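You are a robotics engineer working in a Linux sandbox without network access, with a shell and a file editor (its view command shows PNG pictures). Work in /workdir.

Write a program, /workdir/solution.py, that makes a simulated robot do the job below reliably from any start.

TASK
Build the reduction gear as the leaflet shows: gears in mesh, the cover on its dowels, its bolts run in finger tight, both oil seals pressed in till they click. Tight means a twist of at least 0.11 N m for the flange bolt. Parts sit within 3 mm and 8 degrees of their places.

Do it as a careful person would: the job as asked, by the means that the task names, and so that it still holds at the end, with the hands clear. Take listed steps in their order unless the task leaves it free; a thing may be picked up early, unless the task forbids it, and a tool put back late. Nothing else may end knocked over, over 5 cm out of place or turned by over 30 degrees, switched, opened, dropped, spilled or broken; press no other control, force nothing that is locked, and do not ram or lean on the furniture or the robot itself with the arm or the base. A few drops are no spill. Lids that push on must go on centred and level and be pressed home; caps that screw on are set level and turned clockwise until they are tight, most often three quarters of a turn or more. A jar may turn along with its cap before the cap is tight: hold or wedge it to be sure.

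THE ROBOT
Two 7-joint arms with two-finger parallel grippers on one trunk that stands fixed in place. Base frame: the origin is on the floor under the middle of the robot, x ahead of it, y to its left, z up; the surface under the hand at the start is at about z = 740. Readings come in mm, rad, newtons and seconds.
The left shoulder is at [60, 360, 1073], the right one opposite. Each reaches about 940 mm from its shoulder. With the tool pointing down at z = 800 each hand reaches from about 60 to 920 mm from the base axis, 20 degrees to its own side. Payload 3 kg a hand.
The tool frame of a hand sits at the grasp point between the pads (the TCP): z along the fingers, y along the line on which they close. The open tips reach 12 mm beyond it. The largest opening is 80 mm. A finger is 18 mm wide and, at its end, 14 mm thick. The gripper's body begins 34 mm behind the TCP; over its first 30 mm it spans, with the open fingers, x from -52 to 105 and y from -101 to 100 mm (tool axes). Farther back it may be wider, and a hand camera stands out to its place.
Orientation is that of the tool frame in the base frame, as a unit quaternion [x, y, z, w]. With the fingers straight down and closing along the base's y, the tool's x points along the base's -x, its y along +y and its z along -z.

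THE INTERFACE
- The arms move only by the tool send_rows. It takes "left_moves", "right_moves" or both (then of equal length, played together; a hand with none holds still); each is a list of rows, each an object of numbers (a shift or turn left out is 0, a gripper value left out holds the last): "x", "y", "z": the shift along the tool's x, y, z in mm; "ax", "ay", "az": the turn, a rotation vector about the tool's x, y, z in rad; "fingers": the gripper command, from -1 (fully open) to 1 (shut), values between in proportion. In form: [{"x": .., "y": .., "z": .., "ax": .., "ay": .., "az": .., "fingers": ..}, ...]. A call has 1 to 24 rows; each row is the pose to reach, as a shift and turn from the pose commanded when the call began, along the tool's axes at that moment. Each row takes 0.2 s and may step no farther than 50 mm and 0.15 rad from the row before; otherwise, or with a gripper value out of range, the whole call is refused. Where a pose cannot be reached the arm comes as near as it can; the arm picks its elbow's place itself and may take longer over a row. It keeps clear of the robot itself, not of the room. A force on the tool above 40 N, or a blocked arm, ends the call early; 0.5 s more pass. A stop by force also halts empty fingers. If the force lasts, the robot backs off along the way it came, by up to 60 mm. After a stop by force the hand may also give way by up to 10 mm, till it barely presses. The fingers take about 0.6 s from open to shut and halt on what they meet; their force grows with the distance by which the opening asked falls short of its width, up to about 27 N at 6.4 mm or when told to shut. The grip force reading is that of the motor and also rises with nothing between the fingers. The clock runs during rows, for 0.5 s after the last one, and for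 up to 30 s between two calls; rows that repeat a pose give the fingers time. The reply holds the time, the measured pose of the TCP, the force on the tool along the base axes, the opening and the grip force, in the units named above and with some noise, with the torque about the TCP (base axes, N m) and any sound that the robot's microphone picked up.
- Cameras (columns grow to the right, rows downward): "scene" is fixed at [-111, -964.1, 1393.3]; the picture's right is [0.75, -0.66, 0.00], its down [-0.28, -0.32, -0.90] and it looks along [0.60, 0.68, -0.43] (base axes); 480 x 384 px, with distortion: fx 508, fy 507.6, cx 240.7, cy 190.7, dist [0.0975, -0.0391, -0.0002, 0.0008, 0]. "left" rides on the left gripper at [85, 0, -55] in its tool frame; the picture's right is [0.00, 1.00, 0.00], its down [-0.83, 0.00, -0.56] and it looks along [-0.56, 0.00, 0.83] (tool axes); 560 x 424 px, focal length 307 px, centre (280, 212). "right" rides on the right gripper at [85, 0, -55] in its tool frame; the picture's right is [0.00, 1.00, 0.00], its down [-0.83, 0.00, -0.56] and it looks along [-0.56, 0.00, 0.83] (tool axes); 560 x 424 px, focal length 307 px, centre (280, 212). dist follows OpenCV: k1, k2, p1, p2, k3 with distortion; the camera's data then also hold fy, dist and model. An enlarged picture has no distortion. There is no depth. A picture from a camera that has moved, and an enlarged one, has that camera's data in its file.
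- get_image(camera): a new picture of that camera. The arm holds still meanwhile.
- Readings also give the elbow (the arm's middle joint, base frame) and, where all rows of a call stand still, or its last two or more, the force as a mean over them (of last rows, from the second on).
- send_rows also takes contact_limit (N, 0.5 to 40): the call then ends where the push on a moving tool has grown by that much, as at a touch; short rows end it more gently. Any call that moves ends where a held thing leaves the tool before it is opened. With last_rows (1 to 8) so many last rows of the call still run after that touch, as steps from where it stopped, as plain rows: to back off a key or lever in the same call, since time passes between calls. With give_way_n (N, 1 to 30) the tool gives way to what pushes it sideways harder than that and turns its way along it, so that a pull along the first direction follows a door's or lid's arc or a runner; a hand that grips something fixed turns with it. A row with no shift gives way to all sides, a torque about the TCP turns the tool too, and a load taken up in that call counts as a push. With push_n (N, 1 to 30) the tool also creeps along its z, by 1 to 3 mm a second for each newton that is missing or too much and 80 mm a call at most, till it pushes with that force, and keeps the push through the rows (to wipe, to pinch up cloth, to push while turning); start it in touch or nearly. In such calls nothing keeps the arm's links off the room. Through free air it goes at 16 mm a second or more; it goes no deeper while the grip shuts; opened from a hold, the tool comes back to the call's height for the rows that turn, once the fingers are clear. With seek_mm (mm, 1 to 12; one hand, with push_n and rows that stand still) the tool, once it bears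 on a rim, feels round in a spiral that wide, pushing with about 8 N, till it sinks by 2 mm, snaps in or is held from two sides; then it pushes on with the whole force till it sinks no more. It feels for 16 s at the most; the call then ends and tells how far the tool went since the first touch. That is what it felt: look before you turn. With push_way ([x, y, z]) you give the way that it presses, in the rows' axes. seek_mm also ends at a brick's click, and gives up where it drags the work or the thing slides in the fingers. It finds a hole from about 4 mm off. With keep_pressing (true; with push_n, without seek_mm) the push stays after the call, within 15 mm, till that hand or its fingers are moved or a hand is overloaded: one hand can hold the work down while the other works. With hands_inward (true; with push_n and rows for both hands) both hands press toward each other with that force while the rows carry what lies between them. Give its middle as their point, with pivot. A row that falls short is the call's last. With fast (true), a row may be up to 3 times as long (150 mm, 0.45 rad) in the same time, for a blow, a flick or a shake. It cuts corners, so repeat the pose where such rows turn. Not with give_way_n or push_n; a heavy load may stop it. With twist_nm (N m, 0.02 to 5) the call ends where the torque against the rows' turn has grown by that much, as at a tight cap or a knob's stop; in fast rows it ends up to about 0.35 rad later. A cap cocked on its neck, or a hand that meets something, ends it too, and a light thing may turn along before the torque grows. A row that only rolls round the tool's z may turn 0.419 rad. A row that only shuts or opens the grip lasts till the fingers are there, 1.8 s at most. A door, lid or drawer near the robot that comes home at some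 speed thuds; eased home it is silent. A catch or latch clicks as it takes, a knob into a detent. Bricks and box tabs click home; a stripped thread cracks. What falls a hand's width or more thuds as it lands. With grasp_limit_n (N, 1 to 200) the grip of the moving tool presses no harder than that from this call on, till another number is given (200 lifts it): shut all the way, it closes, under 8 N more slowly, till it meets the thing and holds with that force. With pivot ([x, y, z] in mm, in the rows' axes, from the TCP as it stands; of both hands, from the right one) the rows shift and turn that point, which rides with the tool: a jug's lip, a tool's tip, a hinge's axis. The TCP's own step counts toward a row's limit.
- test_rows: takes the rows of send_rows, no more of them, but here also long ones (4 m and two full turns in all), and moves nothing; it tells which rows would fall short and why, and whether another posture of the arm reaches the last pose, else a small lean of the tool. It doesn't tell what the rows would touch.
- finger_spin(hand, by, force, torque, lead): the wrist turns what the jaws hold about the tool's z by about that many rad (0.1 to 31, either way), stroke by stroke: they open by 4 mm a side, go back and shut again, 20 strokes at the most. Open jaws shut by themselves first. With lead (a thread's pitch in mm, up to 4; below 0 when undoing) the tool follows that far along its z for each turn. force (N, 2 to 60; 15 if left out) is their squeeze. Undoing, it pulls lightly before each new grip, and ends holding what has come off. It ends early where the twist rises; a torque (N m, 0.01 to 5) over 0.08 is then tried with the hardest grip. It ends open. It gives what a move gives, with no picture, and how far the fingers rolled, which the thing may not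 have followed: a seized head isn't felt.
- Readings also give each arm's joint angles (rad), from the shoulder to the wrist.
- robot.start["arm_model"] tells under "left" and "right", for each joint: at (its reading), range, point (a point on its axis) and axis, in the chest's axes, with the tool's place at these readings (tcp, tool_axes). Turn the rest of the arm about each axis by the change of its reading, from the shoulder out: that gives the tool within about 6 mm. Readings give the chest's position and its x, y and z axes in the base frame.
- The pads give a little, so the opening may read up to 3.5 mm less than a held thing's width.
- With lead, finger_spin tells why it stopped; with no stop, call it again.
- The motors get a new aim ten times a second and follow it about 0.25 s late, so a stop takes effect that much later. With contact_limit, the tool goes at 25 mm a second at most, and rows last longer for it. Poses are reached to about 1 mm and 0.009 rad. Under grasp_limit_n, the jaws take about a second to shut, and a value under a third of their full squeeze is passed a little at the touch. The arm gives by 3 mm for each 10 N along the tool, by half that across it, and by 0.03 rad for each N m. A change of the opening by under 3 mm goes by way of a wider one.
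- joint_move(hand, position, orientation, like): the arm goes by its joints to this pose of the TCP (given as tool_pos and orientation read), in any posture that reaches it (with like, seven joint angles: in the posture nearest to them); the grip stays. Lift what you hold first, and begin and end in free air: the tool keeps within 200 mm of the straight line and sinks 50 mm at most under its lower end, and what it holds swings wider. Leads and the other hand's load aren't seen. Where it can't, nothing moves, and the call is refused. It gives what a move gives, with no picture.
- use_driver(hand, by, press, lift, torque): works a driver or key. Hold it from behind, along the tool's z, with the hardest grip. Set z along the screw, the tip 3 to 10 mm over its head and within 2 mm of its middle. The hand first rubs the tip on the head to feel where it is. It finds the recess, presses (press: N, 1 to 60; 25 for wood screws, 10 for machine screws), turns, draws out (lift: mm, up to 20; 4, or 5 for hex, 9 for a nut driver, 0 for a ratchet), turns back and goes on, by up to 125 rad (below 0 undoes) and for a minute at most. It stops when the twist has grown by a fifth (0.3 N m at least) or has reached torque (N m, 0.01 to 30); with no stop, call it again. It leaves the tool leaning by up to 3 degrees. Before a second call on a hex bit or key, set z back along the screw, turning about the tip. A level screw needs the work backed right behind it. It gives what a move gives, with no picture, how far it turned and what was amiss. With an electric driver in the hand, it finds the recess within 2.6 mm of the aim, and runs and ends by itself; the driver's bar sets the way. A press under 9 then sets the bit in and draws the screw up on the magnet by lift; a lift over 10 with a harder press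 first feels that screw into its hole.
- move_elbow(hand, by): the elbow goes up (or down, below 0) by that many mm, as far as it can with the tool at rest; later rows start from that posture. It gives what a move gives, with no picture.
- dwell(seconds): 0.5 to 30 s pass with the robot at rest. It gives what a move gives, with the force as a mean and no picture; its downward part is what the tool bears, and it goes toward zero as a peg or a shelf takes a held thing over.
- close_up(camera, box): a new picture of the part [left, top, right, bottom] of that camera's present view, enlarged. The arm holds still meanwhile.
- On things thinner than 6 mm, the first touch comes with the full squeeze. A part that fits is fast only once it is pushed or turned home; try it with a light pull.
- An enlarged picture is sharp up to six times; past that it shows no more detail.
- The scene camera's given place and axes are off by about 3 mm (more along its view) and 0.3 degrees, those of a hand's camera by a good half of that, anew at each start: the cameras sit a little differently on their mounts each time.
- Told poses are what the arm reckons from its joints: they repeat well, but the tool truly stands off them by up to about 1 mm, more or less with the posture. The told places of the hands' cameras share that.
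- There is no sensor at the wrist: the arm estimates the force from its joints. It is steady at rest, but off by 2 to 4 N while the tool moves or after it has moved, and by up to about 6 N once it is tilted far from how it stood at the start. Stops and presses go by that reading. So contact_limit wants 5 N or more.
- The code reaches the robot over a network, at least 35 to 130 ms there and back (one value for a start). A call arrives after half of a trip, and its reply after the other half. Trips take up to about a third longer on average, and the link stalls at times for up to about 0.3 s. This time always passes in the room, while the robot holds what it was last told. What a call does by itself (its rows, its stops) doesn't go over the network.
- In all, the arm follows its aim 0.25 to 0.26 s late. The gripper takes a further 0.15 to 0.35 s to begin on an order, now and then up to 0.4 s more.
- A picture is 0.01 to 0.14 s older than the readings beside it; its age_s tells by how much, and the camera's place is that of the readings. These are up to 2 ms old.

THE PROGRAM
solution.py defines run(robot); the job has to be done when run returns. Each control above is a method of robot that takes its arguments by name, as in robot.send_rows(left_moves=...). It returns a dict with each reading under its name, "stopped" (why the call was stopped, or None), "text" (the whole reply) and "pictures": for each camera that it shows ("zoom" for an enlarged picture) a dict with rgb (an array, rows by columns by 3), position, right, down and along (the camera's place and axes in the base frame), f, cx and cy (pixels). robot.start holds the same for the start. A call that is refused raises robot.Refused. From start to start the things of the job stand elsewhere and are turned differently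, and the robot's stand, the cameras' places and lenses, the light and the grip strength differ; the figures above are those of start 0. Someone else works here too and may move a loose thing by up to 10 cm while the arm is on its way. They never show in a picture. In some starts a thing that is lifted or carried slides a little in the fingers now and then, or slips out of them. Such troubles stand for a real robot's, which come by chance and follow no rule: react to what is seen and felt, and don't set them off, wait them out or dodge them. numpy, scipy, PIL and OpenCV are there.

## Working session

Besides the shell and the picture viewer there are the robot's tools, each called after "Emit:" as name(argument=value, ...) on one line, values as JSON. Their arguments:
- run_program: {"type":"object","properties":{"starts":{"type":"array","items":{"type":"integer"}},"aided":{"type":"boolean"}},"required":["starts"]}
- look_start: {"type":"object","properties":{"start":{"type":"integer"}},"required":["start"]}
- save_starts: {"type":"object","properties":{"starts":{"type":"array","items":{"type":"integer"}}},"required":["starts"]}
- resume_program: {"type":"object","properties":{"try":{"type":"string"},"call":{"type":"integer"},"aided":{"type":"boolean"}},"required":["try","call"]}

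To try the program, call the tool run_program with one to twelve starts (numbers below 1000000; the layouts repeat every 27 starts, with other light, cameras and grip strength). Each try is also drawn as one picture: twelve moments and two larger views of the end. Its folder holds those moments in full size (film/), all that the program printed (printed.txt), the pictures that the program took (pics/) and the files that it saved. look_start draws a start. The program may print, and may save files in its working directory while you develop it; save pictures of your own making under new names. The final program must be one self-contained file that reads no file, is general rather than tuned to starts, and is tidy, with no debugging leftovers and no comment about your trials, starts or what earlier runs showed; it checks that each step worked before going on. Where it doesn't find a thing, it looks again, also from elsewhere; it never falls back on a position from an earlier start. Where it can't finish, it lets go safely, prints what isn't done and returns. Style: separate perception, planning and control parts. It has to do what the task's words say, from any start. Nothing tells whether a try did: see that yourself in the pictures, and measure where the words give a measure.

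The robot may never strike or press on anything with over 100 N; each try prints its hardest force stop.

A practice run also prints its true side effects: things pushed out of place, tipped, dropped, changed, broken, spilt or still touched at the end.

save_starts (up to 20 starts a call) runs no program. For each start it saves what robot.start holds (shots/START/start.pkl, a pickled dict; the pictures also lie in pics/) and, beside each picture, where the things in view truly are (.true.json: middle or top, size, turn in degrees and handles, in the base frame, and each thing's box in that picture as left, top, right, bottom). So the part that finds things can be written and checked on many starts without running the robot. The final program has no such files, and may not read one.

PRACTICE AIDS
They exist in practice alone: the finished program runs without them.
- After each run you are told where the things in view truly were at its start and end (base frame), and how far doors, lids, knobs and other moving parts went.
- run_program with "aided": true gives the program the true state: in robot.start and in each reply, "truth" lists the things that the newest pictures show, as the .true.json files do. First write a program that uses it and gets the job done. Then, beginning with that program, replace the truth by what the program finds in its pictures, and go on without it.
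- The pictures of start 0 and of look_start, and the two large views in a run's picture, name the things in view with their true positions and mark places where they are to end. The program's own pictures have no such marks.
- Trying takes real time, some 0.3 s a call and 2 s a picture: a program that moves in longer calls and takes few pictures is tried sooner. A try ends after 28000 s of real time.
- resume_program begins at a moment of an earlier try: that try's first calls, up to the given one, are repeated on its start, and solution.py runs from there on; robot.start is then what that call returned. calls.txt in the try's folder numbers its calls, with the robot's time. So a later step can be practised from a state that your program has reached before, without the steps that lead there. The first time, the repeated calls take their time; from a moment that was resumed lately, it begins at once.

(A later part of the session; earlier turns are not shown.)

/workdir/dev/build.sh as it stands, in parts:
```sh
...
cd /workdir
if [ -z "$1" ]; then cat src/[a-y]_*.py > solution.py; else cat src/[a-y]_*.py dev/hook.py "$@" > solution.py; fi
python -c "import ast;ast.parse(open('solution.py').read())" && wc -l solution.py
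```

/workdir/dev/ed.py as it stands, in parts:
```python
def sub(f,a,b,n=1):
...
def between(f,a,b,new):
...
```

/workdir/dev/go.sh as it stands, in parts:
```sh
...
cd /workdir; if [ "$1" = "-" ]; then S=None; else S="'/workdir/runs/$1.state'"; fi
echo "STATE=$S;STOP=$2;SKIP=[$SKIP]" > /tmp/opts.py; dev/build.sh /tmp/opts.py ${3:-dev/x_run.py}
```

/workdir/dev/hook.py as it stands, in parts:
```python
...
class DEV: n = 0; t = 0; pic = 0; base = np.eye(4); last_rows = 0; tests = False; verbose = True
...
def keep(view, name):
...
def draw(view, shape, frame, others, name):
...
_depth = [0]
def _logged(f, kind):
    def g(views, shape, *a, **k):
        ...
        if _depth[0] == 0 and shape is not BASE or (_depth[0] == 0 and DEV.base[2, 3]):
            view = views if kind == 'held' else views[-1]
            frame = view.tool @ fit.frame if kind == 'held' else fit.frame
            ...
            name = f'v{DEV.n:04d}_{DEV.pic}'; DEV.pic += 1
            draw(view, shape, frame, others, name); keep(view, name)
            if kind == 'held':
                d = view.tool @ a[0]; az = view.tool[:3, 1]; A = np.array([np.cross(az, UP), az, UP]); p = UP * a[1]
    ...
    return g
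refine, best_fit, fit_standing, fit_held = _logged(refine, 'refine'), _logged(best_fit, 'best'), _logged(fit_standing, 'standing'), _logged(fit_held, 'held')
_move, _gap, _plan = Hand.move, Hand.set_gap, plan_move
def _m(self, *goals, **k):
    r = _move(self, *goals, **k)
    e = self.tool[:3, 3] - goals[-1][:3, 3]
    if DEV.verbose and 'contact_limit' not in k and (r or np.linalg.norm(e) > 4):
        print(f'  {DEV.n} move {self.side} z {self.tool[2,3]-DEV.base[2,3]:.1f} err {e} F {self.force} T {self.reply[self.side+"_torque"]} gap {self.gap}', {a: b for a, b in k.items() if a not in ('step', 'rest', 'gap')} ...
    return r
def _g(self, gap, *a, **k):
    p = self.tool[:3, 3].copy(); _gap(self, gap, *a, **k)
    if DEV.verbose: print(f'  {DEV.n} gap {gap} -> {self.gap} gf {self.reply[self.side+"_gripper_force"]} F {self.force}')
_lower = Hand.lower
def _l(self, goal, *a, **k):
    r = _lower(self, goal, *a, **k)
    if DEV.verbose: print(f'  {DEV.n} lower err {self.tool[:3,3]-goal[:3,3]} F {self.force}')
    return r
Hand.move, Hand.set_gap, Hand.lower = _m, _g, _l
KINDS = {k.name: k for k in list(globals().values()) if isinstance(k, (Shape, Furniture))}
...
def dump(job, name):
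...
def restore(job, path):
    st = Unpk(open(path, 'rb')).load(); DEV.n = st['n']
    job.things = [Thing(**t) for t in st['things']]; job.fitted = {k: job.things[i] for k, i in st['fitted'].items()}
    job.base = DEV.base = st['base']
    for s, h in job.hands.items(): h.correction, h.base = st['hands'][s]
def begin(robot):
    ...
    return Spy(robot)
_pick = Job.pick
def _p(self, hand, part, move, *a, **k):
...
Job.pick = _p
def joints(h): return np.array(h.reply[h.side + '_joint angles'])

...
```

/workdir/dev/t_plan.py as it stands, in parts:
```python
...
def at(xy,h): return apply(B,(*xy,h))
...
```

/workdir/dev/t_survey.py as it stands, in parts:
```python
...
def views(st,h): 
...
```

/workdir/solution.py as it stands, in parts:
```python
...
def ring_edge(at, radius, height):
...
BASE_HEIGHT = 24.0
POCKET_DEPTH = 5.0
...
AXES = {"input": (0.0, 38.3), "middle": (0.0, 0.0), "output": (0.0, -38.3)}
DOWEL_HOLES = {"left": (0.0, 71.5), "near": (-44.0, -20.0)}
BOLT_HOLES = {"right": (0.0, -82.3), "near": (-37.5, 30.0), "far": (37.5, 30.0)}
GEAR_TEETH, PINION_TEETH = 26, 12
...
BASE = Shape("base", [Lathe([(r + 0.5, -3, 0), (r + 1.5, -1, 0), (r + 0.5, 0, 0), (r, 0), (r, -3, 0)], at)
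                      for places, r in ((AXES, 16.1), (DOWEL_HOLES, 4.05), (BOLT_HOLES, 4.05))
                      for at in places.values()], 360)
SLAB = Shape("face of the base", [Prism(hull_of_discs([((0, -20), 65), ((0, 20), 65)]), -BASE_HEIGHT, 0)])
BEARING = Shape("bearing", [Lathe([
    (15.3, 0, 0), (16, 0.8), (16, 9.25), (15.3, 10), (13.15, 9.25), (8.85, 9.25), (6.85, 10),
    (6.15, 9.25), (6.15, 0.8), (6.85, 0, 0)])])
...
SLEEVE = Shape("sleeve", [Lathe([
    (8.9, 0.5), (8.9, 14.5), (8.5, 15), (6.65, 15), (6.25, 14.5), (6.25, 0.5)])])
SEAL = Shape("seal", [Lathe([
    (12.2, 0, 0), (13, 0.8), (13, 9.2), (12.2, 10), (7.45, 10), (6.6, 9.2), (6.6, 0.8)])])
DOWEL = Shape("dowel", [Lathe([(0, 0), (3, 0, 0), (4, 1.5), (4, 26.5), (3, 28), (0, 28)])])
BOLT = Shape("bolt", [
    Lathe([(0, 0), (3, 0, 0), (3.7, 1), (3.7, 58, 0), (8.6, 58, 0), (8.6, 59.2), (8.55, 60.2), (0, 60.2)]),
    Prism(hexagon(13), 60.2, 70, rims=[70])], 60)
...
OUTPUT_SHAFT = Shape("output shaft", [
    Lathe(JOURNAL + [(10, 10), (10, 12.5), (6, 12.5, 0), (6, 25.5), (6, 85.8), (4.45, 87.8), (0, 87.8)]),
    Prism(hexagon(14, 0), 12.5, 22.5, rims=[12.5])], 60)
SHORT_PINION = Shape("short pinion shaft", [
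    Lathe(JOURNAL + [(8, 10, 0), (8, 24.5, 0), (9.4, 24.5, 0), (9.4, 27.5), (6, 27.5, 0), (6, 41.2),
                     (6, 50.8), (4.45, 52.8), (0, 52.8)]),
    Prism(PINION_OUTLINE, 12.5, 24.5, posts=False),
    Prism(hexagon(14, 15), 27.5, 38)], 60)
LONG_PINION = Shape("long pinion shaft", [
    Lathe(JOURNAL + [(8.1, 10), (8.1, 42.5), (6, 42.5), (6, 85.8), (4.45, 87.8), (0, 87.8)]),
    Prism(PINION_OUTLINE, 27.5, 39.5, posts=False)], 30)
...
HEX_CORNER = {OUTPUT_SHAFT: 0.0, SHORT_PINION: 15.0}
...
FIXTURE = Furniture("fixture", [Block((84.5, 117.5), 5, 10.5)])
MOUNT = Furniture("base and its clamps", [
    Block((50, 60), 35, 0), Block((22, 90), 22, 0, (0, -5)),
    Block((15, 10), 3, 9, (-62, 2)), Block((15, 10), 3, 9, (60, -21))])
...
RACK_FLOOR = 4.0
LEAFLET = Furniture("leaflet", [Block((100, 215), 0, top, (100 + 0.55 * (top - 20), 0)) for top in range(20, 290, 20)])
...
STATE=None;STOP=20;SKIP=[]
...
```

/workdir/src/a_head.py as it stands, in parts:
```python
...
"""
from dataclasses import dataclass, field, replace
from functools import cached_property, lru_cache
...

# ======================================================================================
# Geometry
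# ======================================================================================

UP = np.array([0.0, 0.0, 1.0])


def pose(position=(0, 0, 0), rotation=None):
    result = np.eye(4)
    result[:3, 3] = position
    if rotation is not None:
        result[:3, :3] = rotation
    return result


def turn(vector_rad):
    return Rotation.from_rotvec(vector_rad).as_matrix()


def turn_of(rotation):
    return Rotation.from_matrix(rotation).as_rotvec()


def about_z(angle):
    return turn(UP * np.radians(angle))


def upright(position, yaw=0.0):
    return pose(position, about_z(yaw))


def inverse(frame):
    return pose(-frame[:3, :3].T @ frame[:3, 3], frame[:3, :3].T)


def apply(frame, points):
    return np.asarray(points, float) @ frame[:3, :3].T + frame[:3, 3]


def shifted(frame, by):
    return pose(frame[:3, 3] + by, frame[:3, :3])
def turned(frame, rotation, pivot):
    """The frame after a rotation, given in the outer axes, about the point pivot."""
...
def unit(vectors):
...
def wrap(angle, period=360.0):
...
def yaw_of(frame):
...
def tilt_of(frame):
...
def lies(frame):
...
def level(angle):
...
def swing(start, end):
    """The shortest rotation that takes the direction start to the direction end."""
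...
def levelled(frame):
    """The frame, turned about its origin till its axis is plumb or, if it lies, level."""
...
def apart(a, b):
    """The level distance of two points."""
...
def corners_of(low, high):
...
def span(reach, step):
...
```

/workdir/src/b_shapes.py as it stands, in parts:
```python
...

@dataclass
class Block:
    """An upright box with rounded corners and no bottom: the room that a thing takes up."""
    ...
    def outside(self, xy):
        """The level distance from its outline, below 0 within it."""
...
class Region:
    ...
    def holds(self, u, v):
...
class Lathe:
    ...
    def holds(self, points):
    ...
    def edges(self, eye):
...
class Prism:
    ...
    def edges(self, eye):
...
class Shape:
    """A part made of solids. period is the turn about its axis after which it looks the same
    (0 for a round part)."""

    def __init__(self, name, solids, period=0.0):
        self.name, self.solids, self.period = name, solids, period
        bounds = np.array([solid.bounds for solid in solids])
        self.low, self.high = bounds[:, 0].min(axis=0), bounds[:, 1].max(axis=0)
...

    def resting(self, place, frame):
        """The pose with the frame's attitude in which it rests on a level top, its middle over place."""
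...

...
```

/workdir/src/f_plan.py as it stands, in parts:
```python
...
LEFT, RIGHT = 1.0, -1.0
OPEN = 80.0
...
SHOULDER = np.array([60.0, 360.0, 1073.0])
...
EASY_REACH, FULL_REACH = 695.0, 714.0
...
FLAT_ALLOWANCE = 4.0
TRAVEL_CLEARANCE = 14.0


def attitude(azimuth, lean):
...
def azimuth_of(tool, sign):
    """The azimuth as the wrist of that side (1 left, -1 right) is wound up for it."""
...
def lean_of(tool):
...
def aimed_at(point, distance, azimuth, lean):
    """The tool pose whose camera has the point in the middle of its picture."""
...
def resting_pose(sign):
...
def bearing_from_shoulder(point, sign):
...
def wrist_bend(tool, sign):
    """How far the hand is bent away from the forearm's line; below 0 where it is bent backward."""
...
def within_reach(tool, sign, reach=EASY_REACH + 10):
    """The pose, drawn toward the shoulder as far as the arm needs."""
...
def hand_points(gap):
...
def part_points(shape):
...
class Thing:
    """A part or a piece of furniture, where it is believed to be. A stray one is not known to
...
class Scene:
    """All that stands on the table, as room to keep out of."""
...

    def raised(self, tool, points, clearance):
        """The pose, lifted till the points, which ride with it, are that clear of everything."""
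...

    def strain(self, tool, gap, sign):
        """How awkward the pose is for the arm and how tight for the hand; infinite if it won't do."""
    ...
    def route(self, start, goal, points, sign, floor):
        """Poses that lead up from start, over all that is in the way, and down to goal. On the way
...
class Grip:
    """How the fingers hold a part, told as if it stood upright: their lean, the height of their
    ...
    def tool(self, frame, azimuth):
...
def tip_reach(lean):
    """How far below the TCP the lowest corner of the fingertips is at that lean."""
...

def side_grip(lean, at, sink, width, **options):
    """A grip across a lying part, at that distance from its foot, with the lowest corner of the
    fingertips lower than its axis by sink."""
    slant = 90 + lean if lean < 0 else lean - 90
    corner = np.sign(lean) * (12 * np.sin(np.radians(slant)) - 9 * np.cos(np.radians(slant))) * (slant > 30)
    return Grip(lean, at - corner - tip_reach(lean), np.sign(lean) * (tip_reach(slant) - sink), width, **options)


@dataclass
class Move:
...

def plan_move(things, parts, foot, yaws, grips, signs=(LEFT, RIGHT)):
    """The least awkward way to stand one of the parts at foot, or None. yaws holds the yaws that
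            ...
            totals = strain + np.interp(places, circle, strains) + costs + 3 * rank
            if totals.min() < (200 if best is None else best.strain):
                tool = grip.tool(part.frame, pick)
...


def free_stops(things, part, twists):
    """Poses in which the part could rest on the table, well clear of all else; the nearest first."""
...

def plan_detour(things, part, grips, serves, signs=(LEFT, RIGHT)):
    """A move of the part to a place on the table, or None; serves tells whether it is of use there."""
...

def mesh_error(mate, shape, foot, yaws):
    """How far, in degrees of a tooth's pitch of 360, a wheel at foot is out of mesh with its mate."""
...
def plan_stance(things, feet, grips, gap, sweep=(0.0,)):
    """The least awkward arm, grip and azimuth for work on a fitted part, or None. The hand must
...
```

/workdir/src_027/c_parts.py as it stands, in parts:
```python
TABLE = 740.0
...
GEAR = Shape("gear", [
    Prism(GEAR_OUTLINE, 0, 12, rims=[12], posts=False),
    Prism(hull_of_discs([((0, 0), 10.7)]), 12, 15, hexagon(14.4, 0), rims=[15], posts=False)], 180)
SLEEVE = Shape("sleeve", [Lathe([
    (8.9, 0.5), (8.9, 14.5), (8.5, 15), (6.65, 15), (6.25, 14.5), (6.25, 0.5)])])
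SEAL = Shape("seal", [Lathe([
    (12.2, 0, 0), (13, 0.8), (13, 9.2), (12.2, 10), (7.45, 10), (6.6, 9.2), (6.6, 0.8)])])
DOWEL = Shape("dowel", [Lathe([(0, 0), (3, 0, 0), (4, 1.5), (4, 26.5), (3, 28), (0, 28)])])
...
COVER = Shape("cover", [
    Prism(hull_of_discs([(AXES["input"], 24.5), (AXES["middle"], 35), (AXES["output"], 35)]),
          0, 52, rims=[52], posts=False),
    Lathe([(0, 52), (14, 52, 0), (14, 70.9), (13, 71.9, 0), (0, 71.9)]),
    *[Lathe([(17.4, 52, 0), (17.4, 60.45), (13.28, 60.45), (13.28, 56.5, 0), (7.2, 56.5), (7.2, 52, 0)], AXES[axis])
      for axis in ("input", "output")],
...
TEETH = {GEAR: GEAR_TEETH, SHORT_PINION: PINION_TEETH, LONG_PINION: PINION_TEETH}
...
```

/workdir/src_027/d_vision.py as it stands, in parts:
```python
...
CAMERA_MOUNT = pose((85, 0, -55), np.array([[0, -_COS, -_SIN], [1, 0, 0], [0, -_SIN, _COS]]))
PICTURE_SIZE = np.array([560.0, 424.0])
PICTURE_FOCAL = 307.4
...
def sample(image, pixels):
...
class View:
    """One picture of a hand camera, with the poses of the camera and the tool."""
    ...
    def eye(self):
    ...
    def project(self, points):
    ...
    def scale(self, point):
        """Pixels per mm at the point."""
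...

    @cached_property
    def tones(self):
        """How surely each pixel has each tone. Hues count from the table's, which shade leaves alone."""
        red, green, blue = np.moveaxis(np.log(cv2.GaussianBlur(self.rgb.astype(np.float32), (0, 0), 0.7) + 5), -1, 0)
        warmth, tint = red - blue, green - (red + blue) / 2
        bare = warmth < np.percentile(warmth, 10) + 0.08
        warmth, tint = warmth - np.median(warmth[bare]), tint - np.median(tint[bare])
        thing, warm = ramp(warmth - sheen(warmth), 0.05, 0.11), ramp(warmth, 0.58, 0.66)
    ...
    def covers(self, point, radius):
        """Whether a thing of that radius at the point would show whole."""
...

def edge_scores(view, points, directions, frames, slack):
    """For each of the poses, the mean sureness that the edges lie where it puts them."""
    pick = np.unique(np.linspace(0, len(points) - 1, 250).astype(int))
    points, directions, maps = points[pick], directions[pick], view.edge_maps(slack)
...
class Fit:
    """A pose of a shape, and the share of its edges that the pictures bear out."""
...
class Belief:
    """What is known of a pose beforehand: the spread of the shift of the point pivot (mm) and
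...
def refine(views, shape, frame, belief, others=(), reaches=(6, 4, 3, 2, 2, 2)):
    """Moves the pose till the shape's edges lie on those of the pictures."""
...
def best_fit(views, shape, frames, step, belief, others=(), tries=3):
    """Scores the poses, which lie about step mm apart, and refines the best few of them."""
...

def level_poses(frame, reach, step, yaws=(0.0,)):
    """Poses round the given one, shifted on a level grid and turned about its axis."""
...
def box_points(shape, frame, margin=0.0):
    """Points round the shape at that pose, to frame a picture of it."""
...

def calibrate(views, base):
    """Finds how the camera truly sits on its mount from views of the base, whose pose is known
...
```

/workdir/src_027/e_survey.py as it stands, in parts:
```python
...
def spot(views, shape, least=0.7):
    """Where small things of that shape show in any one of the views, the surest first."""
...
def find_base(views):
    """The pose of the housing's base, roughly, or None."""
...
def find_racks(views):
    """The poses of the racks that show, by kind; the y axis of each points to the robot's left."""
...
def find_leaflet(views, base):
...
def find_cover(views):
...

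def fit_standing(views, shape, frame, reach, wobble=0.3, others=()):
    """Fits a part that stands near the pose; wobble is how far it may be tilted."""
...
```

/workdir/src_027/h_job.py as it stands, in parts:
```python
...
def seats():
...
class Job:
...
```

```bash
cd /workdir && python - <<'E'
import sys; sys.path.insert(0,'dev')
from ed import *
between('f_plan.py','def side_grip','@dataclass\nclass Move','''def side_grip(lean, at, sink, width, **options):
    """A grip across a lying part, at that distance from its foot, with the lowest corner of the
    fingertips below its axis by sink."""
    side, slant = np.sign(lean), abs(abs(lean) - 90)
    along = at - 4 * side * np.sin(np.radians(slant))
    return Grip(lean, along - tip_reach(lean), side * (tip_reach(slant) - sink), width, **options)


''')
sub('f_plan.py','''    def raised(self''','''    def onto_tops(self, points):
        """The points, each set down on whatever is under it."""
        heights = np.full(len(points), TABLE)
        for (block, to_block, _), top in zip(self.blocks, self.high[:, 2]):
            heights[(block.outside(apply(to_block, points)[:, :2]) < 0) & (heights < top)] = top
        return np.column_stack([points[:, :2], heights])

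    def raised(self''')

sub('b_shapes.py','''    """A part made of solids. period is the turn about its axis after which it looks the same
    (0 for a round part)."""

    def __init__(self, name, solids, period=0.0):
        self.name, self.solids, self.period = name, solids, period
''','''    """A part made of solids. period is the turn about its axis after which it looks the same
    (0 for a round part), and tone names its colour."""

    def __init__(self, name, solids, period=0.0, tone="grey"):
        self.name, self.solids, self.period, self.tone = name, solids, period, tone
''')
sub('b_shapes.py','''    def resting(self''','''    @cached_property
    def body(self):
        """Some points spread through its material."""
        points = np.random.default_rng(0).uniform(self.low, self.high, (400, 3))
        return points[np.any([solid.holds(points) for solid in self.solids], axis=0)][:20]

    def resting(self''')
sub('c_parts.py','(6.25, 14.5), (6.25, 0.5)])])','(6.25, 14.5), (6.25, 0.5)])], tone="brass")')
sub('c_parts.py','(6.6, 9.2), (6.6, 0.8)])])','(6.6, 9.2), (6.6, 0.8)])], tone="red")')

sub('d_vision.py','''def edge_scores(view, points, directions, frames, slack):''','''def edge_scores(view, points, directions, frames, slack, count=250):''')
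sub('d_vision.py','len(points) - 1, 250)','len(points) - 1, count)')
between('d_vision.py','def level_poses',None,'''def level_shifts(reach, step):
    return np.array([(x, y, 0) for x in span(reach, step) for y in span(reach, step) if np.hypot(x, y) <= reach + step / 2])


def spread_out(frames, shifts):
    """Each of the frames at each of the shifts."""
    poses = np.repeat(frames, len(shifts), axis=0)
    poses[:, :3, 3] += np.tile(shifts, (len(frames), 1))
    return poses


def level_poses(frame, reach, step, yaws=(0.0,)):
    """Poses round the given one, shifted on a level grid and turned about its axis."""
    return spread_out([frame @ upright((0, 0, 0), yaw) for yaw in yaws], level_shifts(reach, step))


''')
between('e_survey.py','def fit_standing',None,'''def fit_standing(view, shape, frame):
    """Fits a part that stands upright near the pose, seen from straight above."""
    belief = Belief(frame, (8, 8, 0.4), (0.3, 0.3, 1000 if shape.period else 0.01), pivot=UP * shape.height)
    yaws = span(4, 1) if shape is COVER else np.arange(0, max(shape.period, 1), 2.0)
    coarse = best_fit([view], shape, level_poses(frame, 8, 1, yaws[::2]), 1, belief, tries=4)
    frame = upright(apply(coarse.frame, belief.pivot) - belief.pivot, yaw_of(coarse.frame))
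    fine = best_fit([view], shape, level_poses(frame, 0.5 if shape.period else 1.5, 0.5, yaws), 0.5, belief)
    return max(coarse, fine, key=lambda fit: fit.score)


def resting_attitudes(shape):
    """The ways in which a part that fell comes to rest: upright, or on its side if it is slim."""
    pitch = 360 / TEETH[shape] if shape in TEETH else shape.period
    attitudes = [upright((0, 0, 0), yaw) for yaw in np.arange(0, max(pitch, 1), 100 / shape.radius)]
    if shape.height > 1.5 * shape.radius:
        attitudes += [pose(rotation=swing(UP, level(angle))) for angle in np.arange(0, 360, min(400 / shape.height, 12))]
    return attitudes


def match_resting(view, shape, places, step, count):
    """The likeliest poses of a part that rests on one of the places, which lie about step mm apart."""
    middle, tone = places.mean(axis=0), view.tones[shape.tone] * view.free_pixels
    slack, fits = round(0.5 * step * view.scale(middle)), []
    for attitude in resting_attitudes(shape):
        model = shape.resting(middle, attitude)
        filled = sample(tone, view.project(apply(model, shape.body) + (places - middle)[:, None])).mean(axis=1)
        frames = spread_out([model], (places - middle)[filled > 0.6])
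        if len(frames):
            points, directions = shape.edges(apply(inverse(model), view.eye))
            scores = filled[filled > 0.6] * edge_scores(view, points, directions, frames, slack, 90)
            fits += [Fit(frames[index], scores[index]) for index in np.argsort(-scores)[:60]]
    return distinct(fits, shape, 4 * step)[:count]


def distinct(fits, shape, distance):
    """The fits, the best first, without those whose ends both lie near a better one's."""
    kept, ends = [], []
    for fit in sorted(fits, key=lambda fit: -fit.score):
        own = apply(fit.frame, [(0, 0, 0), 2 * shape.middle])
        if not ends or np.linalg.norm(np.array(ends) - own, axis=2).max(axis=1).min() > distance:
            kept.append(fit)
            ends.append(own)
    return kept


def find_strays(views, shape, onto_tops):
    """Poses at which a part that fell may rest, the likeliest first. onto_tops sets points down
    on whatever is known to be under them."""
    grid = np.array([(x, y, TABLE) for x in np.arange(510, 1000, 2.0) for y in np.arange(-640, 640, 2.0)])
    places, fits = onto_tops(grid), []
    for view in views:
        tinged = cv2.dilate(cv2.erode(view.tones[shape.tone], np.ones((3, 3))), np.ones((21, 21)))
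        likely = sample(tinged * view.free_pixels, view.project(places).reshape(-1, 640, 2)).ravel() > 0.5
        likely &= places[:, 2] < TABLE + 100
        if likely.any():
            fits += match_resting(view, shape, places[likely], 2, 8)
    checked = []
    for guess in distinct(fits, shape, 8)[:20]:
        showing = [view for view in views if view.covers(apply(guess.frame, shape.middle), 10)]
        checked.append(refine(showing, shape, guess.frame, Belief(guess.frame, (5, 5, 8), (10, 10, 10), shape.middle)))
    return distinct(checked, shape, 12)


def fit_stray(views, shape, frame):
    """Fits a part that rests near the pose, at any height and tilt, in two close views."""
    middle = apply(frame, shape.middle)
    ground = middle - (shape.radius * UP if lies(frame) else shape.middle)
    guesses = [frame] + [fit.frame for fit in match_resting(views[0], shape, ground + level_shifts(21, 1.5), 1.5, 3)]
    fits = []
    for guess in guesses:
        middle = apply(guess, shape.middle)
        tilted = [turned(guess, turn(np.radians(tilt)), middle) for tilt in level_shifts(24, 8)]
        shifts = np.vstack([level_shifts(2, 2) + depth * unit(middle - views[0].eye) for depth in span(24, 2)])
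        belief = Belief(guess, (15, 15, 15), (20, 20, 20), shape.middle)
        fits.append(best_fit(views, shape, spread_out(tilted, shifts), 2, belief))
    best = max(fits, key=lambda fit: fit.score)
    return refine(views, shape, best.frame, Belief(best.frame, (5, 5, 5), (10, 10, 10), shape.middle))


def fit_held(view, shape, held, grip_height, spin):
    """Fits a part between the fingers: where it was gripped, unless the picture clearly shows that
    it slid down or swung about the pads. spin is how far its yaw may be off; held and the result
    are in the tool's frame."""
    frame, closing = view.tool @ held, view.tool[:3, 1]
    pivot, axes = UP * grip_height, np.array([np.cross(closing, UP), closing, UP]).T
    spins, spin = (span(spin, 2), spin) if shape.period else ([0], 0.01)
    still = refine([view], shape, frame, Belief(frame, (0.2, 0.4, 0.4), (0.5, 0.3, spin), pivot, axes), reaches=(4, 3, 2, 2, 2))
    swung = [turned(frame @ upright((0, 0, 0), yaw), turn(closing * np.radians(tilt)), apply(frame, pivot))
             for tilt in span(9, 1.5) for yaw in spins]
    guesses = spread_out(swung, np.outer(np.arange(-8, 2.1, 1), UP))
    slid = best_fit([view], shape, guesses, 1, Belief(frame, (0.7, 0.4, 3), (1, 4, spin), pivot, axes))
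    fit = slid if slid.score > still.score + 0.06 else still
    return Fit(inverse(view.tool) @ fit.frame, fit.score)


def fit_seated(view, shape, frame, heights, others):
    """Fits a part on the axis of the pose, at one of the heights over it and at any yaw."""
    yaws = span(6 if shape.period > 60 else shape.period / 2, 2)
    guesses = spread_out([frame @ upright((0, 0, 0), yaw) for yaw in yaws], np.outer(heights, UP))
    fit = best_fit([view], shape, guesses, 1, Belief(frame, (0.2, 0.2, 5), (1, 1, 100 if shape.period else 0.01)), others)
    return fit if shape is GEAR else Fit(match_flats(view, shape, fit.frame, others), fit.score)
''')

open('src/g_control.py','w').write('''

# ======================================================================================
# Control
# ======================================================================================

ROW_KEYS = ("x", "y", "z", "ax", "ay", "az")
ROWS_A_CALL = 24
ROW_TURN_RAD = 0.13
TOUCH_N = 6.0
FULL_GRIP_N = 200.0
OUT_OF_REACH = "out of reach"
PLAIN_POSTURE = [0.0, 0.3, 0.0, 2.1, 0.0, 0.7, -2.6]


class Trouble(Exception):
    """Something did not go as planned."""


@dataclass
class Load:
    """A part between the fingers: its pose in the tool's frame, and the opening that holds it."""
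    shape: Shape
    held: np.ndarray
    grip: Grip
    gap: float

    @property
    def points(self):
        return apply(self.held, part_points(self.shape))


class Hand:
    """One arm with its gripper and its camera. tool is where the hand reads that it is, and aim
    is the pose from which the next rows are counted. Both are told as the camera's data tell
    them, which stand off the arm's own readings by offset. base is the pose of the housing's base
    as this hand sees it, and sounds collects all that is heard."""

    def __init__(self, robot, sign, sounds):
        self.robot, self.sign, self.sounds = robot, sign, sounds
        self.side = "left" if sign == LEFT else "right"
        self.correction, self.offset = np.eye(4), np.zeros(3)
        self.base, self.load = None, None
        self.read(robot.start)

    def call(self, control, **arguments):
        try:
            reply = getattr(self.robot, control)(**arguments)
        except self.robot.Refused as refusal:
            raise Trouble(f"{control} was refused: {refusal}") from refusal
        for line in reply["text"].splitlines():
            if line.startswith("heard"):
                self.sounds += re.findall("[a-z]+", line)[1:]
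        return reply

    def read(self, reply, aim=None, share=1.0):
        """Takes in a reply. The joints stick a little, so that share of what the tool fell short
        of its aim is made up for in the next move."""
        rotation = Rotation.from_quat(reply[f"{self.side}_orientation"]).as_matrix()
        self.tool = pose(reply[f"{self.side}_tool_pos"] + self.offset, rotation)
        self.joints = reply[f"{self.side}_joint angles"]
        self.gap = float(reply[f"{self.side}_finger_gap"])
        if aim is None or np.linalg.norm(turn_of(aim[:3, :3] @ rotation.T)) > 0.012:
            aim = self.tool
        self.aim = shifted(aim, share * (self.tool[:3, 3] - aim[:3, 3]))
        if self.load is not None and self.gap < self.load.gap - 3:
            lost, self.load = self.load, None
            raise Trouble(f"the {lost.shape.name} slipped out of the fingers")

    @property
    def place(self):
        return self.tool[:3, 3]

    @property
    def winding(self):
        """How far the upper arm or the forearm has rolled from the plain posture; 1 is far."""
        return max(abs(self.joints[2]) / 1.4, abs(self.joints[4]) / 2.3)

    def rows_through(self, goals, step):
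        """Poses that lead through the goals in straight lines."""
        rows, last = [], self.aim
        for goal in goals:
            shift, twist = goal[:3, 3] - last[:3, 3], turn_of(goal[:3, :3] @ last[:3, :3].T)
            count = int(max(np.linalg.norm(shift) / step, np.linalg.norm(twist) / ROW_TURN_RAD)) + 1
            for share in np.arange(1, count + 1) / count:
                rows.append(pose(last[:3, 3] + share * shift, turn(share * twist) @ last[:3, :3]))
            last = goal
        return rows

    def send(self, frames, gap=None, **options):
        steps = [inverse(self.aim) @ frame for frame in frames]
        rows = [dict(zip(ROW_KEYS, map(float, [*step[:3, 3], *turn_of(step[:3, :3])]))) for step in steps]
        if gap is not None:
            rows = [dict(row, fingers=float(1 - gap / 40)) for row in rows]
        return self.call("send_rows", **{f"{self.side}_moves": rows}, **options)

    def move(self, *goals, step=40.0, rest=1, gap=None, **options):
        """Goes through the goals; returns why it was stopped, or None."""
        frames = self.rows_through(goals, step) + [goals[-1]] * rest
        for first in range(0, len(frames), ROWS_A_CALL):
            chunk = frames[first:first + ROWS_A_CALL]
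            reply = self.send(chunk, gap, **options)
            stopped = reply["stopped"] or (OUT_OF_REACH if OUT_OF_REACH in reply["text"] else None)
            self.read(reply, chunk[-1], 1.0 if stopped else 0.6)
            if stopped:
                return stopped
        return None

    def nudge(self, by, **options):
        return self.move(shifted(self.aim, by), **options)

    def lower(self, goal, stages=(0.0,), limit=TOUCH_N):
        """Feels its way down to the pose by way of those heights over it; returns how high it stays."""
        for height in stages:
            if self.move(shifted(goal, height * UP), contact_limit=limit, step=5):
                break
        return self.place[2] - goal[2, 3]

    def push_down(self, force):
        way = self.aim[:3, :3].T @ -UP
        self.read(self.send([self.aim] * 8, push_n=force, push_way=way.tolist()))

    def swing_to(self, goal):
        """Goes to the pose by the joints, and arrives in the plain posture."""
        self.read(self.call("joint_move", hand=self.side, position=(goal[:3, 3] - self.offset).tolist(),
                            orientation=Rotation.from_matrix(goal[:3, :3]).as_quat().tolist(), like=PLAIN_POSTURE))

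    def set_gap(self, gap, force=FULL_GRIP_N):
        self.load = None
        self.read(self.send([self.aim], gap, grasp_limit_n=force), self.aim, 0.0)

    def look(self, points=None):
        """Takes a picture, enlarged to the points if there are any."""
        if points is None:
            picture = self.call("get_image", camera=self.side)["pictures"][self.side]
        else:
            box = picture_box(self.tool @ CAMERA_MOUNT @ self.correction, points)
            picture = self.call("close_up", camera=self.side, box=box)["pictures"]["zoom"]
        view = View(picture, self.correction, self.gap)
        drift = view.tool[:3, 3] - self.place
        self.tool, self.aim, self.offset = view.tool, shifted(self.aim, drift), self.offset + drift
        return view
''')
sub('a_head.py','from dataclasses','import re\nfrom collections import Counter\nfrom dataclasses')
sub('e_survey.py','''def calibrate(views''','''def picture_box(camera, points):
    """The part of the camera's view to enlarge so that it shows the points."""
    local = apply(inverse(camera), points)
    pixels = np.clip(PICTURE_SIZE / 2 + PICTURE_FOCAL * local[:, :2] / np.maximum(local[:, 2:], 1.0), 0, PICTURE_SIZE)
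    low, high = pixels.min(axis=0), pixels.max(axis=0)
    half = np.clip(((high - low) / PICTURE_SIZE).max(), 1 / 5.95, 1.0) * PICTURE_SIZE / 2
    middle = np.clip((low + high) / 2, half, PICTURE_SIZE - half)
    return [float(value) for value in (*(middle - half), *(middle + half))]


def calibrate(views''')
E
grep -n "read(self.robot.send_rows\|pictures" runs/027_start27/calls.txt | head -3; sed -n 1,3p runs/027_start27/calls.txt | cut -c1-300; sed -n 48,52p runs/027_start27/calls.txt | cut -c1-300
```

```text
1 3.4 s send_rows
2 6.7 s send_rows
3 10.3 s send_rows
48 90.0 s send_rows
49 91.2 s send_rows
50 94.5 s send_rows
51 94.6 s close_up
52 94.8 s close_upTraceback (most recent call last):
  File "<stdin>", line 308, in <module>
  File "/workdir/dev/ed.py", line 3, in sub
    s=open(f).read(); assert a in s,(f,a); open(f,'w').write(s.replace(a,b,n))
                             ^^^^^^
AssertionError: ('/workdir/src/e_survey.py', 'def calibrate(views')
```

```bash
cd /workdir && grep -n "^def \|^class " src_027/d_vision.py | tail -6; grep -n "^def \|^class " src/d_vision.py | tail -6; head -8 src/e_survey.py
```

```text
194:class Belief:
204:def refine(views, shape, frame, belief, others=(), reaches=(6, 4, 3, 2, 2, 2)):
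239:def best_fit(views, shape, frames, step, belief, others=(), tries=3):
258:def level_poses(frame, reach, step, yaws=(0.0,)):
269:def box_points(shape, frame, margin=0.0):
277:def calibrate(views, base):
194:class Belief:
204:def refine(views, shape, frame, belief, others=(), reaches=(6, 4, 3, 2, 2, 2)):
239:def best_fit(views, shape, frames, step, belief, others=(), tries=3):
258:def level_shifts(reach, step):
262:def spread_out(frames, shifts):
269:def level_poses(frame, reach, step, yaws=(0.0,)):


# ======================================================================================
# Perception: finding things on the table
# ======================================================================================

PLAN_LOW, PLAN_HIGH = np.array([460.0, -660.0]), np.array([1100.0, 660.0])
```

```bash
cd /workdir && python - <<'E'
import sys; sys.path.insert(0,'dev')
from ed import *
old=open('src_027/d_vision.py').read()
open('src/d_vision.py','a').write(old[old.index('def box_points'):])
sub('d_vision.py','''def calibrate(views''','''def picture_box(camera, points):
    """The part of the camera's view to enlarge so that it shows the points."""
    local = apply(inverse(camera), points)
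    pixels = np.clip(PICTURE_SIZE / 2 + PICTURE_FOCAL * local[:, :2] / np.maximum(local[:, 2:], 1.0), 0, PICTURE_SIZE)
    low, high = pixels.min(axis=0), pixels.max(axis=0)
    half = np.clip(((high - low) / PICTURE_SIZE).max(), 1 / 5.95, 1.0) * PICTURE_SIZE / 2
    middle = np.clip((low + high) / 2, half, PICTURE_SIZE - half)
    return [float(value) for value in (*(middle - half), *(middle + half))]


def calibrate(views''')
sub('e_survey.py','np.arange(0, max(pitch, 1), 100 / shape.radius)','np.arange(0, max(pitch, 1), max(100 / shape.radius, 3))')

open('src/f_plan.py','a').write('''

# ======================================================================================
# Planning: the leaflet
# ======================================================================================

@dataclass
class Seat:
    """A part's place in the gear, and how it gets there. The heights are those of the part's foot
    over the base's face: where it comes to rest, where the hand lets go, and where it first meets
    its seat. guide names the fitted part that leads it there, and mate the one whose teeth it meets."""
    name: str
    shape: Shape
    at: tuple
    home: float
    release: float
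    entry: float
    guide: str = None
    mate: str = None


FLOOR = -POCKET_DEPTH
LONG_TOP, SHORT_TOP = FLOOR + OUTPUT_SHAFT.height, FLOOR + SHORT_PINION.height
BOLT_TIGHT, BOLT_PITCH = -6.0, 1.25
SEATS = [
    *[Seat(f"lower {axis} bearing", BEARING, AXES[axis], FLOOR, -3, 0) for axis in ("middle", "output", "input")],
    *[Seat(f"{hole} dowel", DOWEL, at, -14, -10, 0) for hole, at in DOWEL_HOLES.items()],
    Seat("middle shaft", SHORT_PINION, AXES["middle"], FLOOR, -4, 5, "lower middle bearing"),
    Seat("output shaft", OUTPUT_SHAFT, AXES["output"], FLOOR, -4, 5, "lower output bearing"),
    Seat("lower gear", GEAR, AXES["output"], 7.5, 14.5, LONG_TOP, "output shaft", "middle shaft"),
    Seat("upper gear", GEAR, AXES["middle"], 22.5, 25.5, SHORT_TOP, "middle shaft"),
    Seat("sleeve", SLEEVE, AXES["output"], 22.5, 37.5, LONG_TOP, "output shaft"),
    Seat("input shaft", LONG_PINION, AXES["input"], FLOOR, -4, 7, "lower input bearing", "upper gear"),
    Seat("upper middle bearing", BEARING, AXES["middle"], 37.5, 41.5, SHORT_TOP, "middle shaft"),
    *[Seat(f"upper {axis} bearing", BEARING, AXES[axis], 37.5, 47.5, LONG_TOP, f"{axis} shaft") for axis in ("output", "input")],
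    Seat("cover", COVER, AXES["middle"], 0, 1, LONG_TOP),
    *[Seat(f"{hole} bolt", BOLT, at, 0, 0.5, 52, "cover") for hole, at in BOLT_HOLES.items()],
    *[Seat(f"{axis} seal", SEAL, AXES[axis], 56.5, 61.5, LONG_TOP, f"{axis} shaft") for axis in ("output", "input")],
]
NEEDED = Counter(seat.shape for seat in SEATS)

GRIPS = {
    BEARING: [Grip(lean, 4, 0, 32) for lean in (15, 22)],
    DOWEL: [Grip(lean, 14, -2, 8) for lean in (18, 26)],
    SHORT_PINION: [Grip(lean, 41, -2, 12) for lean in (16, 24)],
    OUTPUT_SHAFT: [Grip(lean, 62, 0, 12) for lean in (16, 24)],
    LONG_PINION: [Grip(lean, 62, 0, 12) for lean in (16, 24)],
    GEAR: [Grip(lean, 2, ahead, 55.3, 90 + 180 / GEAR_TEETH, 360 / GEAR_TEETH)
           for lean, ahead in ((22, 0), (32, 4), (38, 5), (44, 5))],
    SLEEVE: [Grip(lean, height, 0, 17.8) for lean, height in ((20, 4), (30, 4), (20, 7), (28, 7))],
    COVER: [Grip(lean, height, 0, 28) for lean, height in ((20, 57), (26, 57), (20, 60), (26, 62))],
    BOLT: [Grip(lean, 61.5, 0, 13, 90, 60) for lean in (10, 20, 28)],
    SEAL: [Grip(lean, 4, 0, 26) for lean in (15, 25)],
}
SIDE_GRIPS = {
    DOWEL: dict(at=21, sink=4.2, width=8, early=5),
    SHORT_PINION: dict(at=48.5, sink=5.5, width=12),
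    OUTPUT_SHAFT: dict(at=74, sink=5.5, width=12),
    LONG_PINION: dict(at=74, sink=5.5, width=12),
    SLEEVE: dict(at=7.5, sink=7, width=17.8, early=10),
    BOLT: dict(at=44, sink=6, width=7.4, slack=14, early=25),
}


def grips_to_seat(part):
    """A lying part is taken so aslant from its head's side that the hand can tip it upright."""
    return [side_grip(-40, **SIDE_GRIPS[part.kind])] if lies(part.frame) else GRIPS[part.kind]


def grips_to_shift(part):
    if lies(part.frame):
        return [side_grip(lean, **SIDE_GRIPS[part.kind]) for lean in (-80, 100, -66, 114, -52, 128)]
    plain = GRIPS[part.kind]
    return [*plain, *(replace(plain[0], lean=lean, height=plain[0].height + rise)
                      for lean, rise in ((5, 0), (5, 2), (35, 0), (45, 0), (55, 0), (-15, 0)))]


def seat_yaws(seat, base, fitted):
    """The yaws that the part may have in its seat, with the cost of each; None if any will do."""
    if seat.shape is COVER:
        return np.array([yaw_of(base)]), np.zeros(1)
    if seat.shape is not GEAR and seat.mate is None:
        return None
    yaws = np.arange(0, 360, 0.25)
    costs = np.zeros(len(yaws))
    if seat.shape is GEAR:
        guide = fitted[seat.guide]
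        costs += (wrap(yaws - yaw_of(guide.frame) - HEX_CORNER[guide.kind], 60) / 0.8) ** 2
    if seat.mate is not None:
        costs += (mesh_error(fitted[seat.mate], seat.shape, apply(base, (*seat.at, 0)), yaws) / 10) ** 2
    return yaws[costs < 30], costs[costs < 30]


def plan_step(things, loose, parts, foot, yaws, signs=(LEFT, RIGHT)):
    """The next move toward having one of the parts at foot, or None: straight there if that can
    be done, else to a handier place first, else a move of a loose thing that is in the way."""
    def direct(things, parts, signs=(LEFT, RIGHT), limit=200):
        return plan_move(things, parts, foot, yaws, grips_to_seat(parts[0]), signs, limit)

    def handy(others, stop):
        return direct(others + [stop], [stop], limit=RAISING_STRAIN if lies(stop.frame) else 200) is not None

    def out_of_the_way(others, stop):
        return min(apart(stop.foot, part.foot) for part in parts) > 200 and direct(others + [stop], parts) is not None

    move = direct(things, parts, signs, RAISING_STRAIN + 15 if lies(parts[0].frame) else 200)
    for part in parts:
        move = move or plan_detour(things, part, grips_to_shift(part), handy, signs)
    move = move or direct(things, parts, signs)
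    for other in loose:
        near = other not in parts and any(apart(other.foot, part.foot) < 200 for part in parts)
        if move is None and near and direct([thing for thing in things if thing is not other], parts):
            move = plan_detour(things, other, grips_to_shift(other), out_of_the_way, signs)
    return move
''')
sub('f_plan.py','def plan_move(things, parts, foot, yaws, grips, signs=(LEFT, RIGHT)):','def plan_move(things, parts, foot, yaws, grips, signs, limit):')
sub('f_plan.py','(200 if best is None else best.strain)','(limit if best is None else best.strain)')
sub('f_plan.py','def plan_detour(things, part, grips, serves, signs=(LEFT, RIGHT)):','def plan_detour(things, part, grips, serves, signs):')
sub('f_plan.py','TRAVEL_CLEARANCE = 14.0\n','TRAVEL_CLEARANCE = 14.0\nRAISING_STRAIN = 60.0\n')

open('src/h_job.py','w').write('''

# ======================================================================================
# The job
# ======================================================================================

HOVER = 25.0
SOFT_GRIP_N, BOLT_GRIP_N, PRESS_N = 8.0, 25.0, 10.0
BOLT_GAP = 19.0
SEATED_WITHIN = 2.8


class Bench:
    """The two hands, and what they know of the things on the table."""

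    def __init__(self, robot):
        self.sounds = []
        self.hands = {sign: Hand(robot, sign, self.sounds) for sign in (LEFT, RIGHT)}
        self.things, self.fitted, self.base = [], {}, None

    def loose(self, *shapes):
        return [thing for thing in self.things if thing.kind in shapes and thing not in self.fitted.values()]

    def lacks(self, shape):
        return sum(thing.kind is shape for thing in self.things) < NEEDED[shape]

    def knows(self, part):
        return any(thing.kind is part.kind and apart(thing.middle, part.middle) < 0.8 * part.kind.radius
                   for thing in self.things)

    # ---- getting about

    def travel(self, hand, goal, gap=None):
        """Goes over everything to the goal, or to where the hand is just clear above it."""
        if hand.winding > 1:
            self.straighten(hand)
        stopped = self.follow_route(hand, goal, gap)
        if stopped == OUT_OF_REACH:
            self.straighten(hand)
            stopped = self.follow_route(hand, goal, gap)
        if stopped:
            raise Trouble(f"the {hand.side} hand was stopped on its way")

    def follow_route(self, hand, goal, gap):
        """The loose cover is tall and may have been moved, so near it the hand comes down by feel."""
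        scene, points = Scene(self.things), hand_points(round(max(hand.gap, gap or 0)))
        if hand.load is not None:
            points = np.vstack([points, hand.load.points])
        goal = scene.raised(goal, points if gap is None else hand_points(round(gap)), 8)
        goal = within_reach(goal, hand.sign, FULL_REACH)
        wary = any(apart(cover.foot, end) < 290 for cover in self.loose(COVER) for end in (hand.place, goal[:3, 3])
                   if end[2] < TABLE + 95)
        far = hand.load is None and apart(hand.place, goal[:3, 3]) > 90
        way = scene.route(hand.tool, goal, points, hand.sign, TABLE + (105 if far else 85 if wary else 25))
        step = 45 if hand.load is None else 30
        if wary and goal[2, 3] < TABLE + 95:
            return hand.move(*way[:-1], gap=gap, step=step) or hand.move(goal, contact_limit=10)
        return hand.move(*way, gap=gap, step=step)

    def straighten(self, hand):
        """Unwinds the arm, whose joints creep against each other as it goes to and fro."""
        hang = 0 if hand.load is None else hand.load.shape.height
        hand.nudge(max(TABLE + 190 + hang - hand.place[2], 0) * UP)
        hand.swing_to(shifted(resting_pose(hand.sign), hang * UP))

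    def park(self, hand):
        if apart(hand.place, resting_pose(hand.sign)[:3, 3]) > 20 or hand.place[2] < TABLE + 150:
            self.travel(hand, resting_pose(hand.sign))

    def call_on(self, sign):
        """The hand of that side, in a plain posture and with the other one out of its way."""
        self.park(self.hands[-sign])
        if self.hands[sign].winding > 0.65:
            self.straighten(self.hands[sign])
        return self.hands[sign]

    def face(self, hand, point, distance, swivel):
        """Brings the camera to that distance from the point, with a lean that suits the arm."""
        azimuth = bearing_from_shoulder(point, hand.sign) + swivel * hand.sign
        lean = np.clip((apart(point, SHOULDER * (1, hand.sign, 1)) - 520) / 8, 8, 36) * np.cos(np.radians(swivel))
        self.travel(hand, within_reach(aimed_at(point, distance, azimuth, lean), hand.sign), OPEN)

    # ---- looking round

    def sweep(self, hand, aside=0):
        views = []
        for x, y, lean in ((630, 370, 27), (850, 370, 42), (850, 110, 42), (630, 110, 27)):
            point = np.array([x - 0.4 * aside, (y + aside) * hand.sign, TABLE])
            self.travel(hand, aimed_at(point, 305, 0, lean), OPEN)
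            views.append(hand.look())
        return views

    def calibrate(self, hand, aside):
        """Sweeps the hand's side of the table and finds the base. Returns the views, or None."""
        views, close = self.sweep(hand, aside), []
        base = find_base(views)
        if base is None:
            return None
        for azimuth, lean, distance, y in ((-40, 34, 190, 0), (0, 30, 240, -85), (0, 15, 240, 85), (45, 15, 195, 0), (110, 5, 200, 25)):
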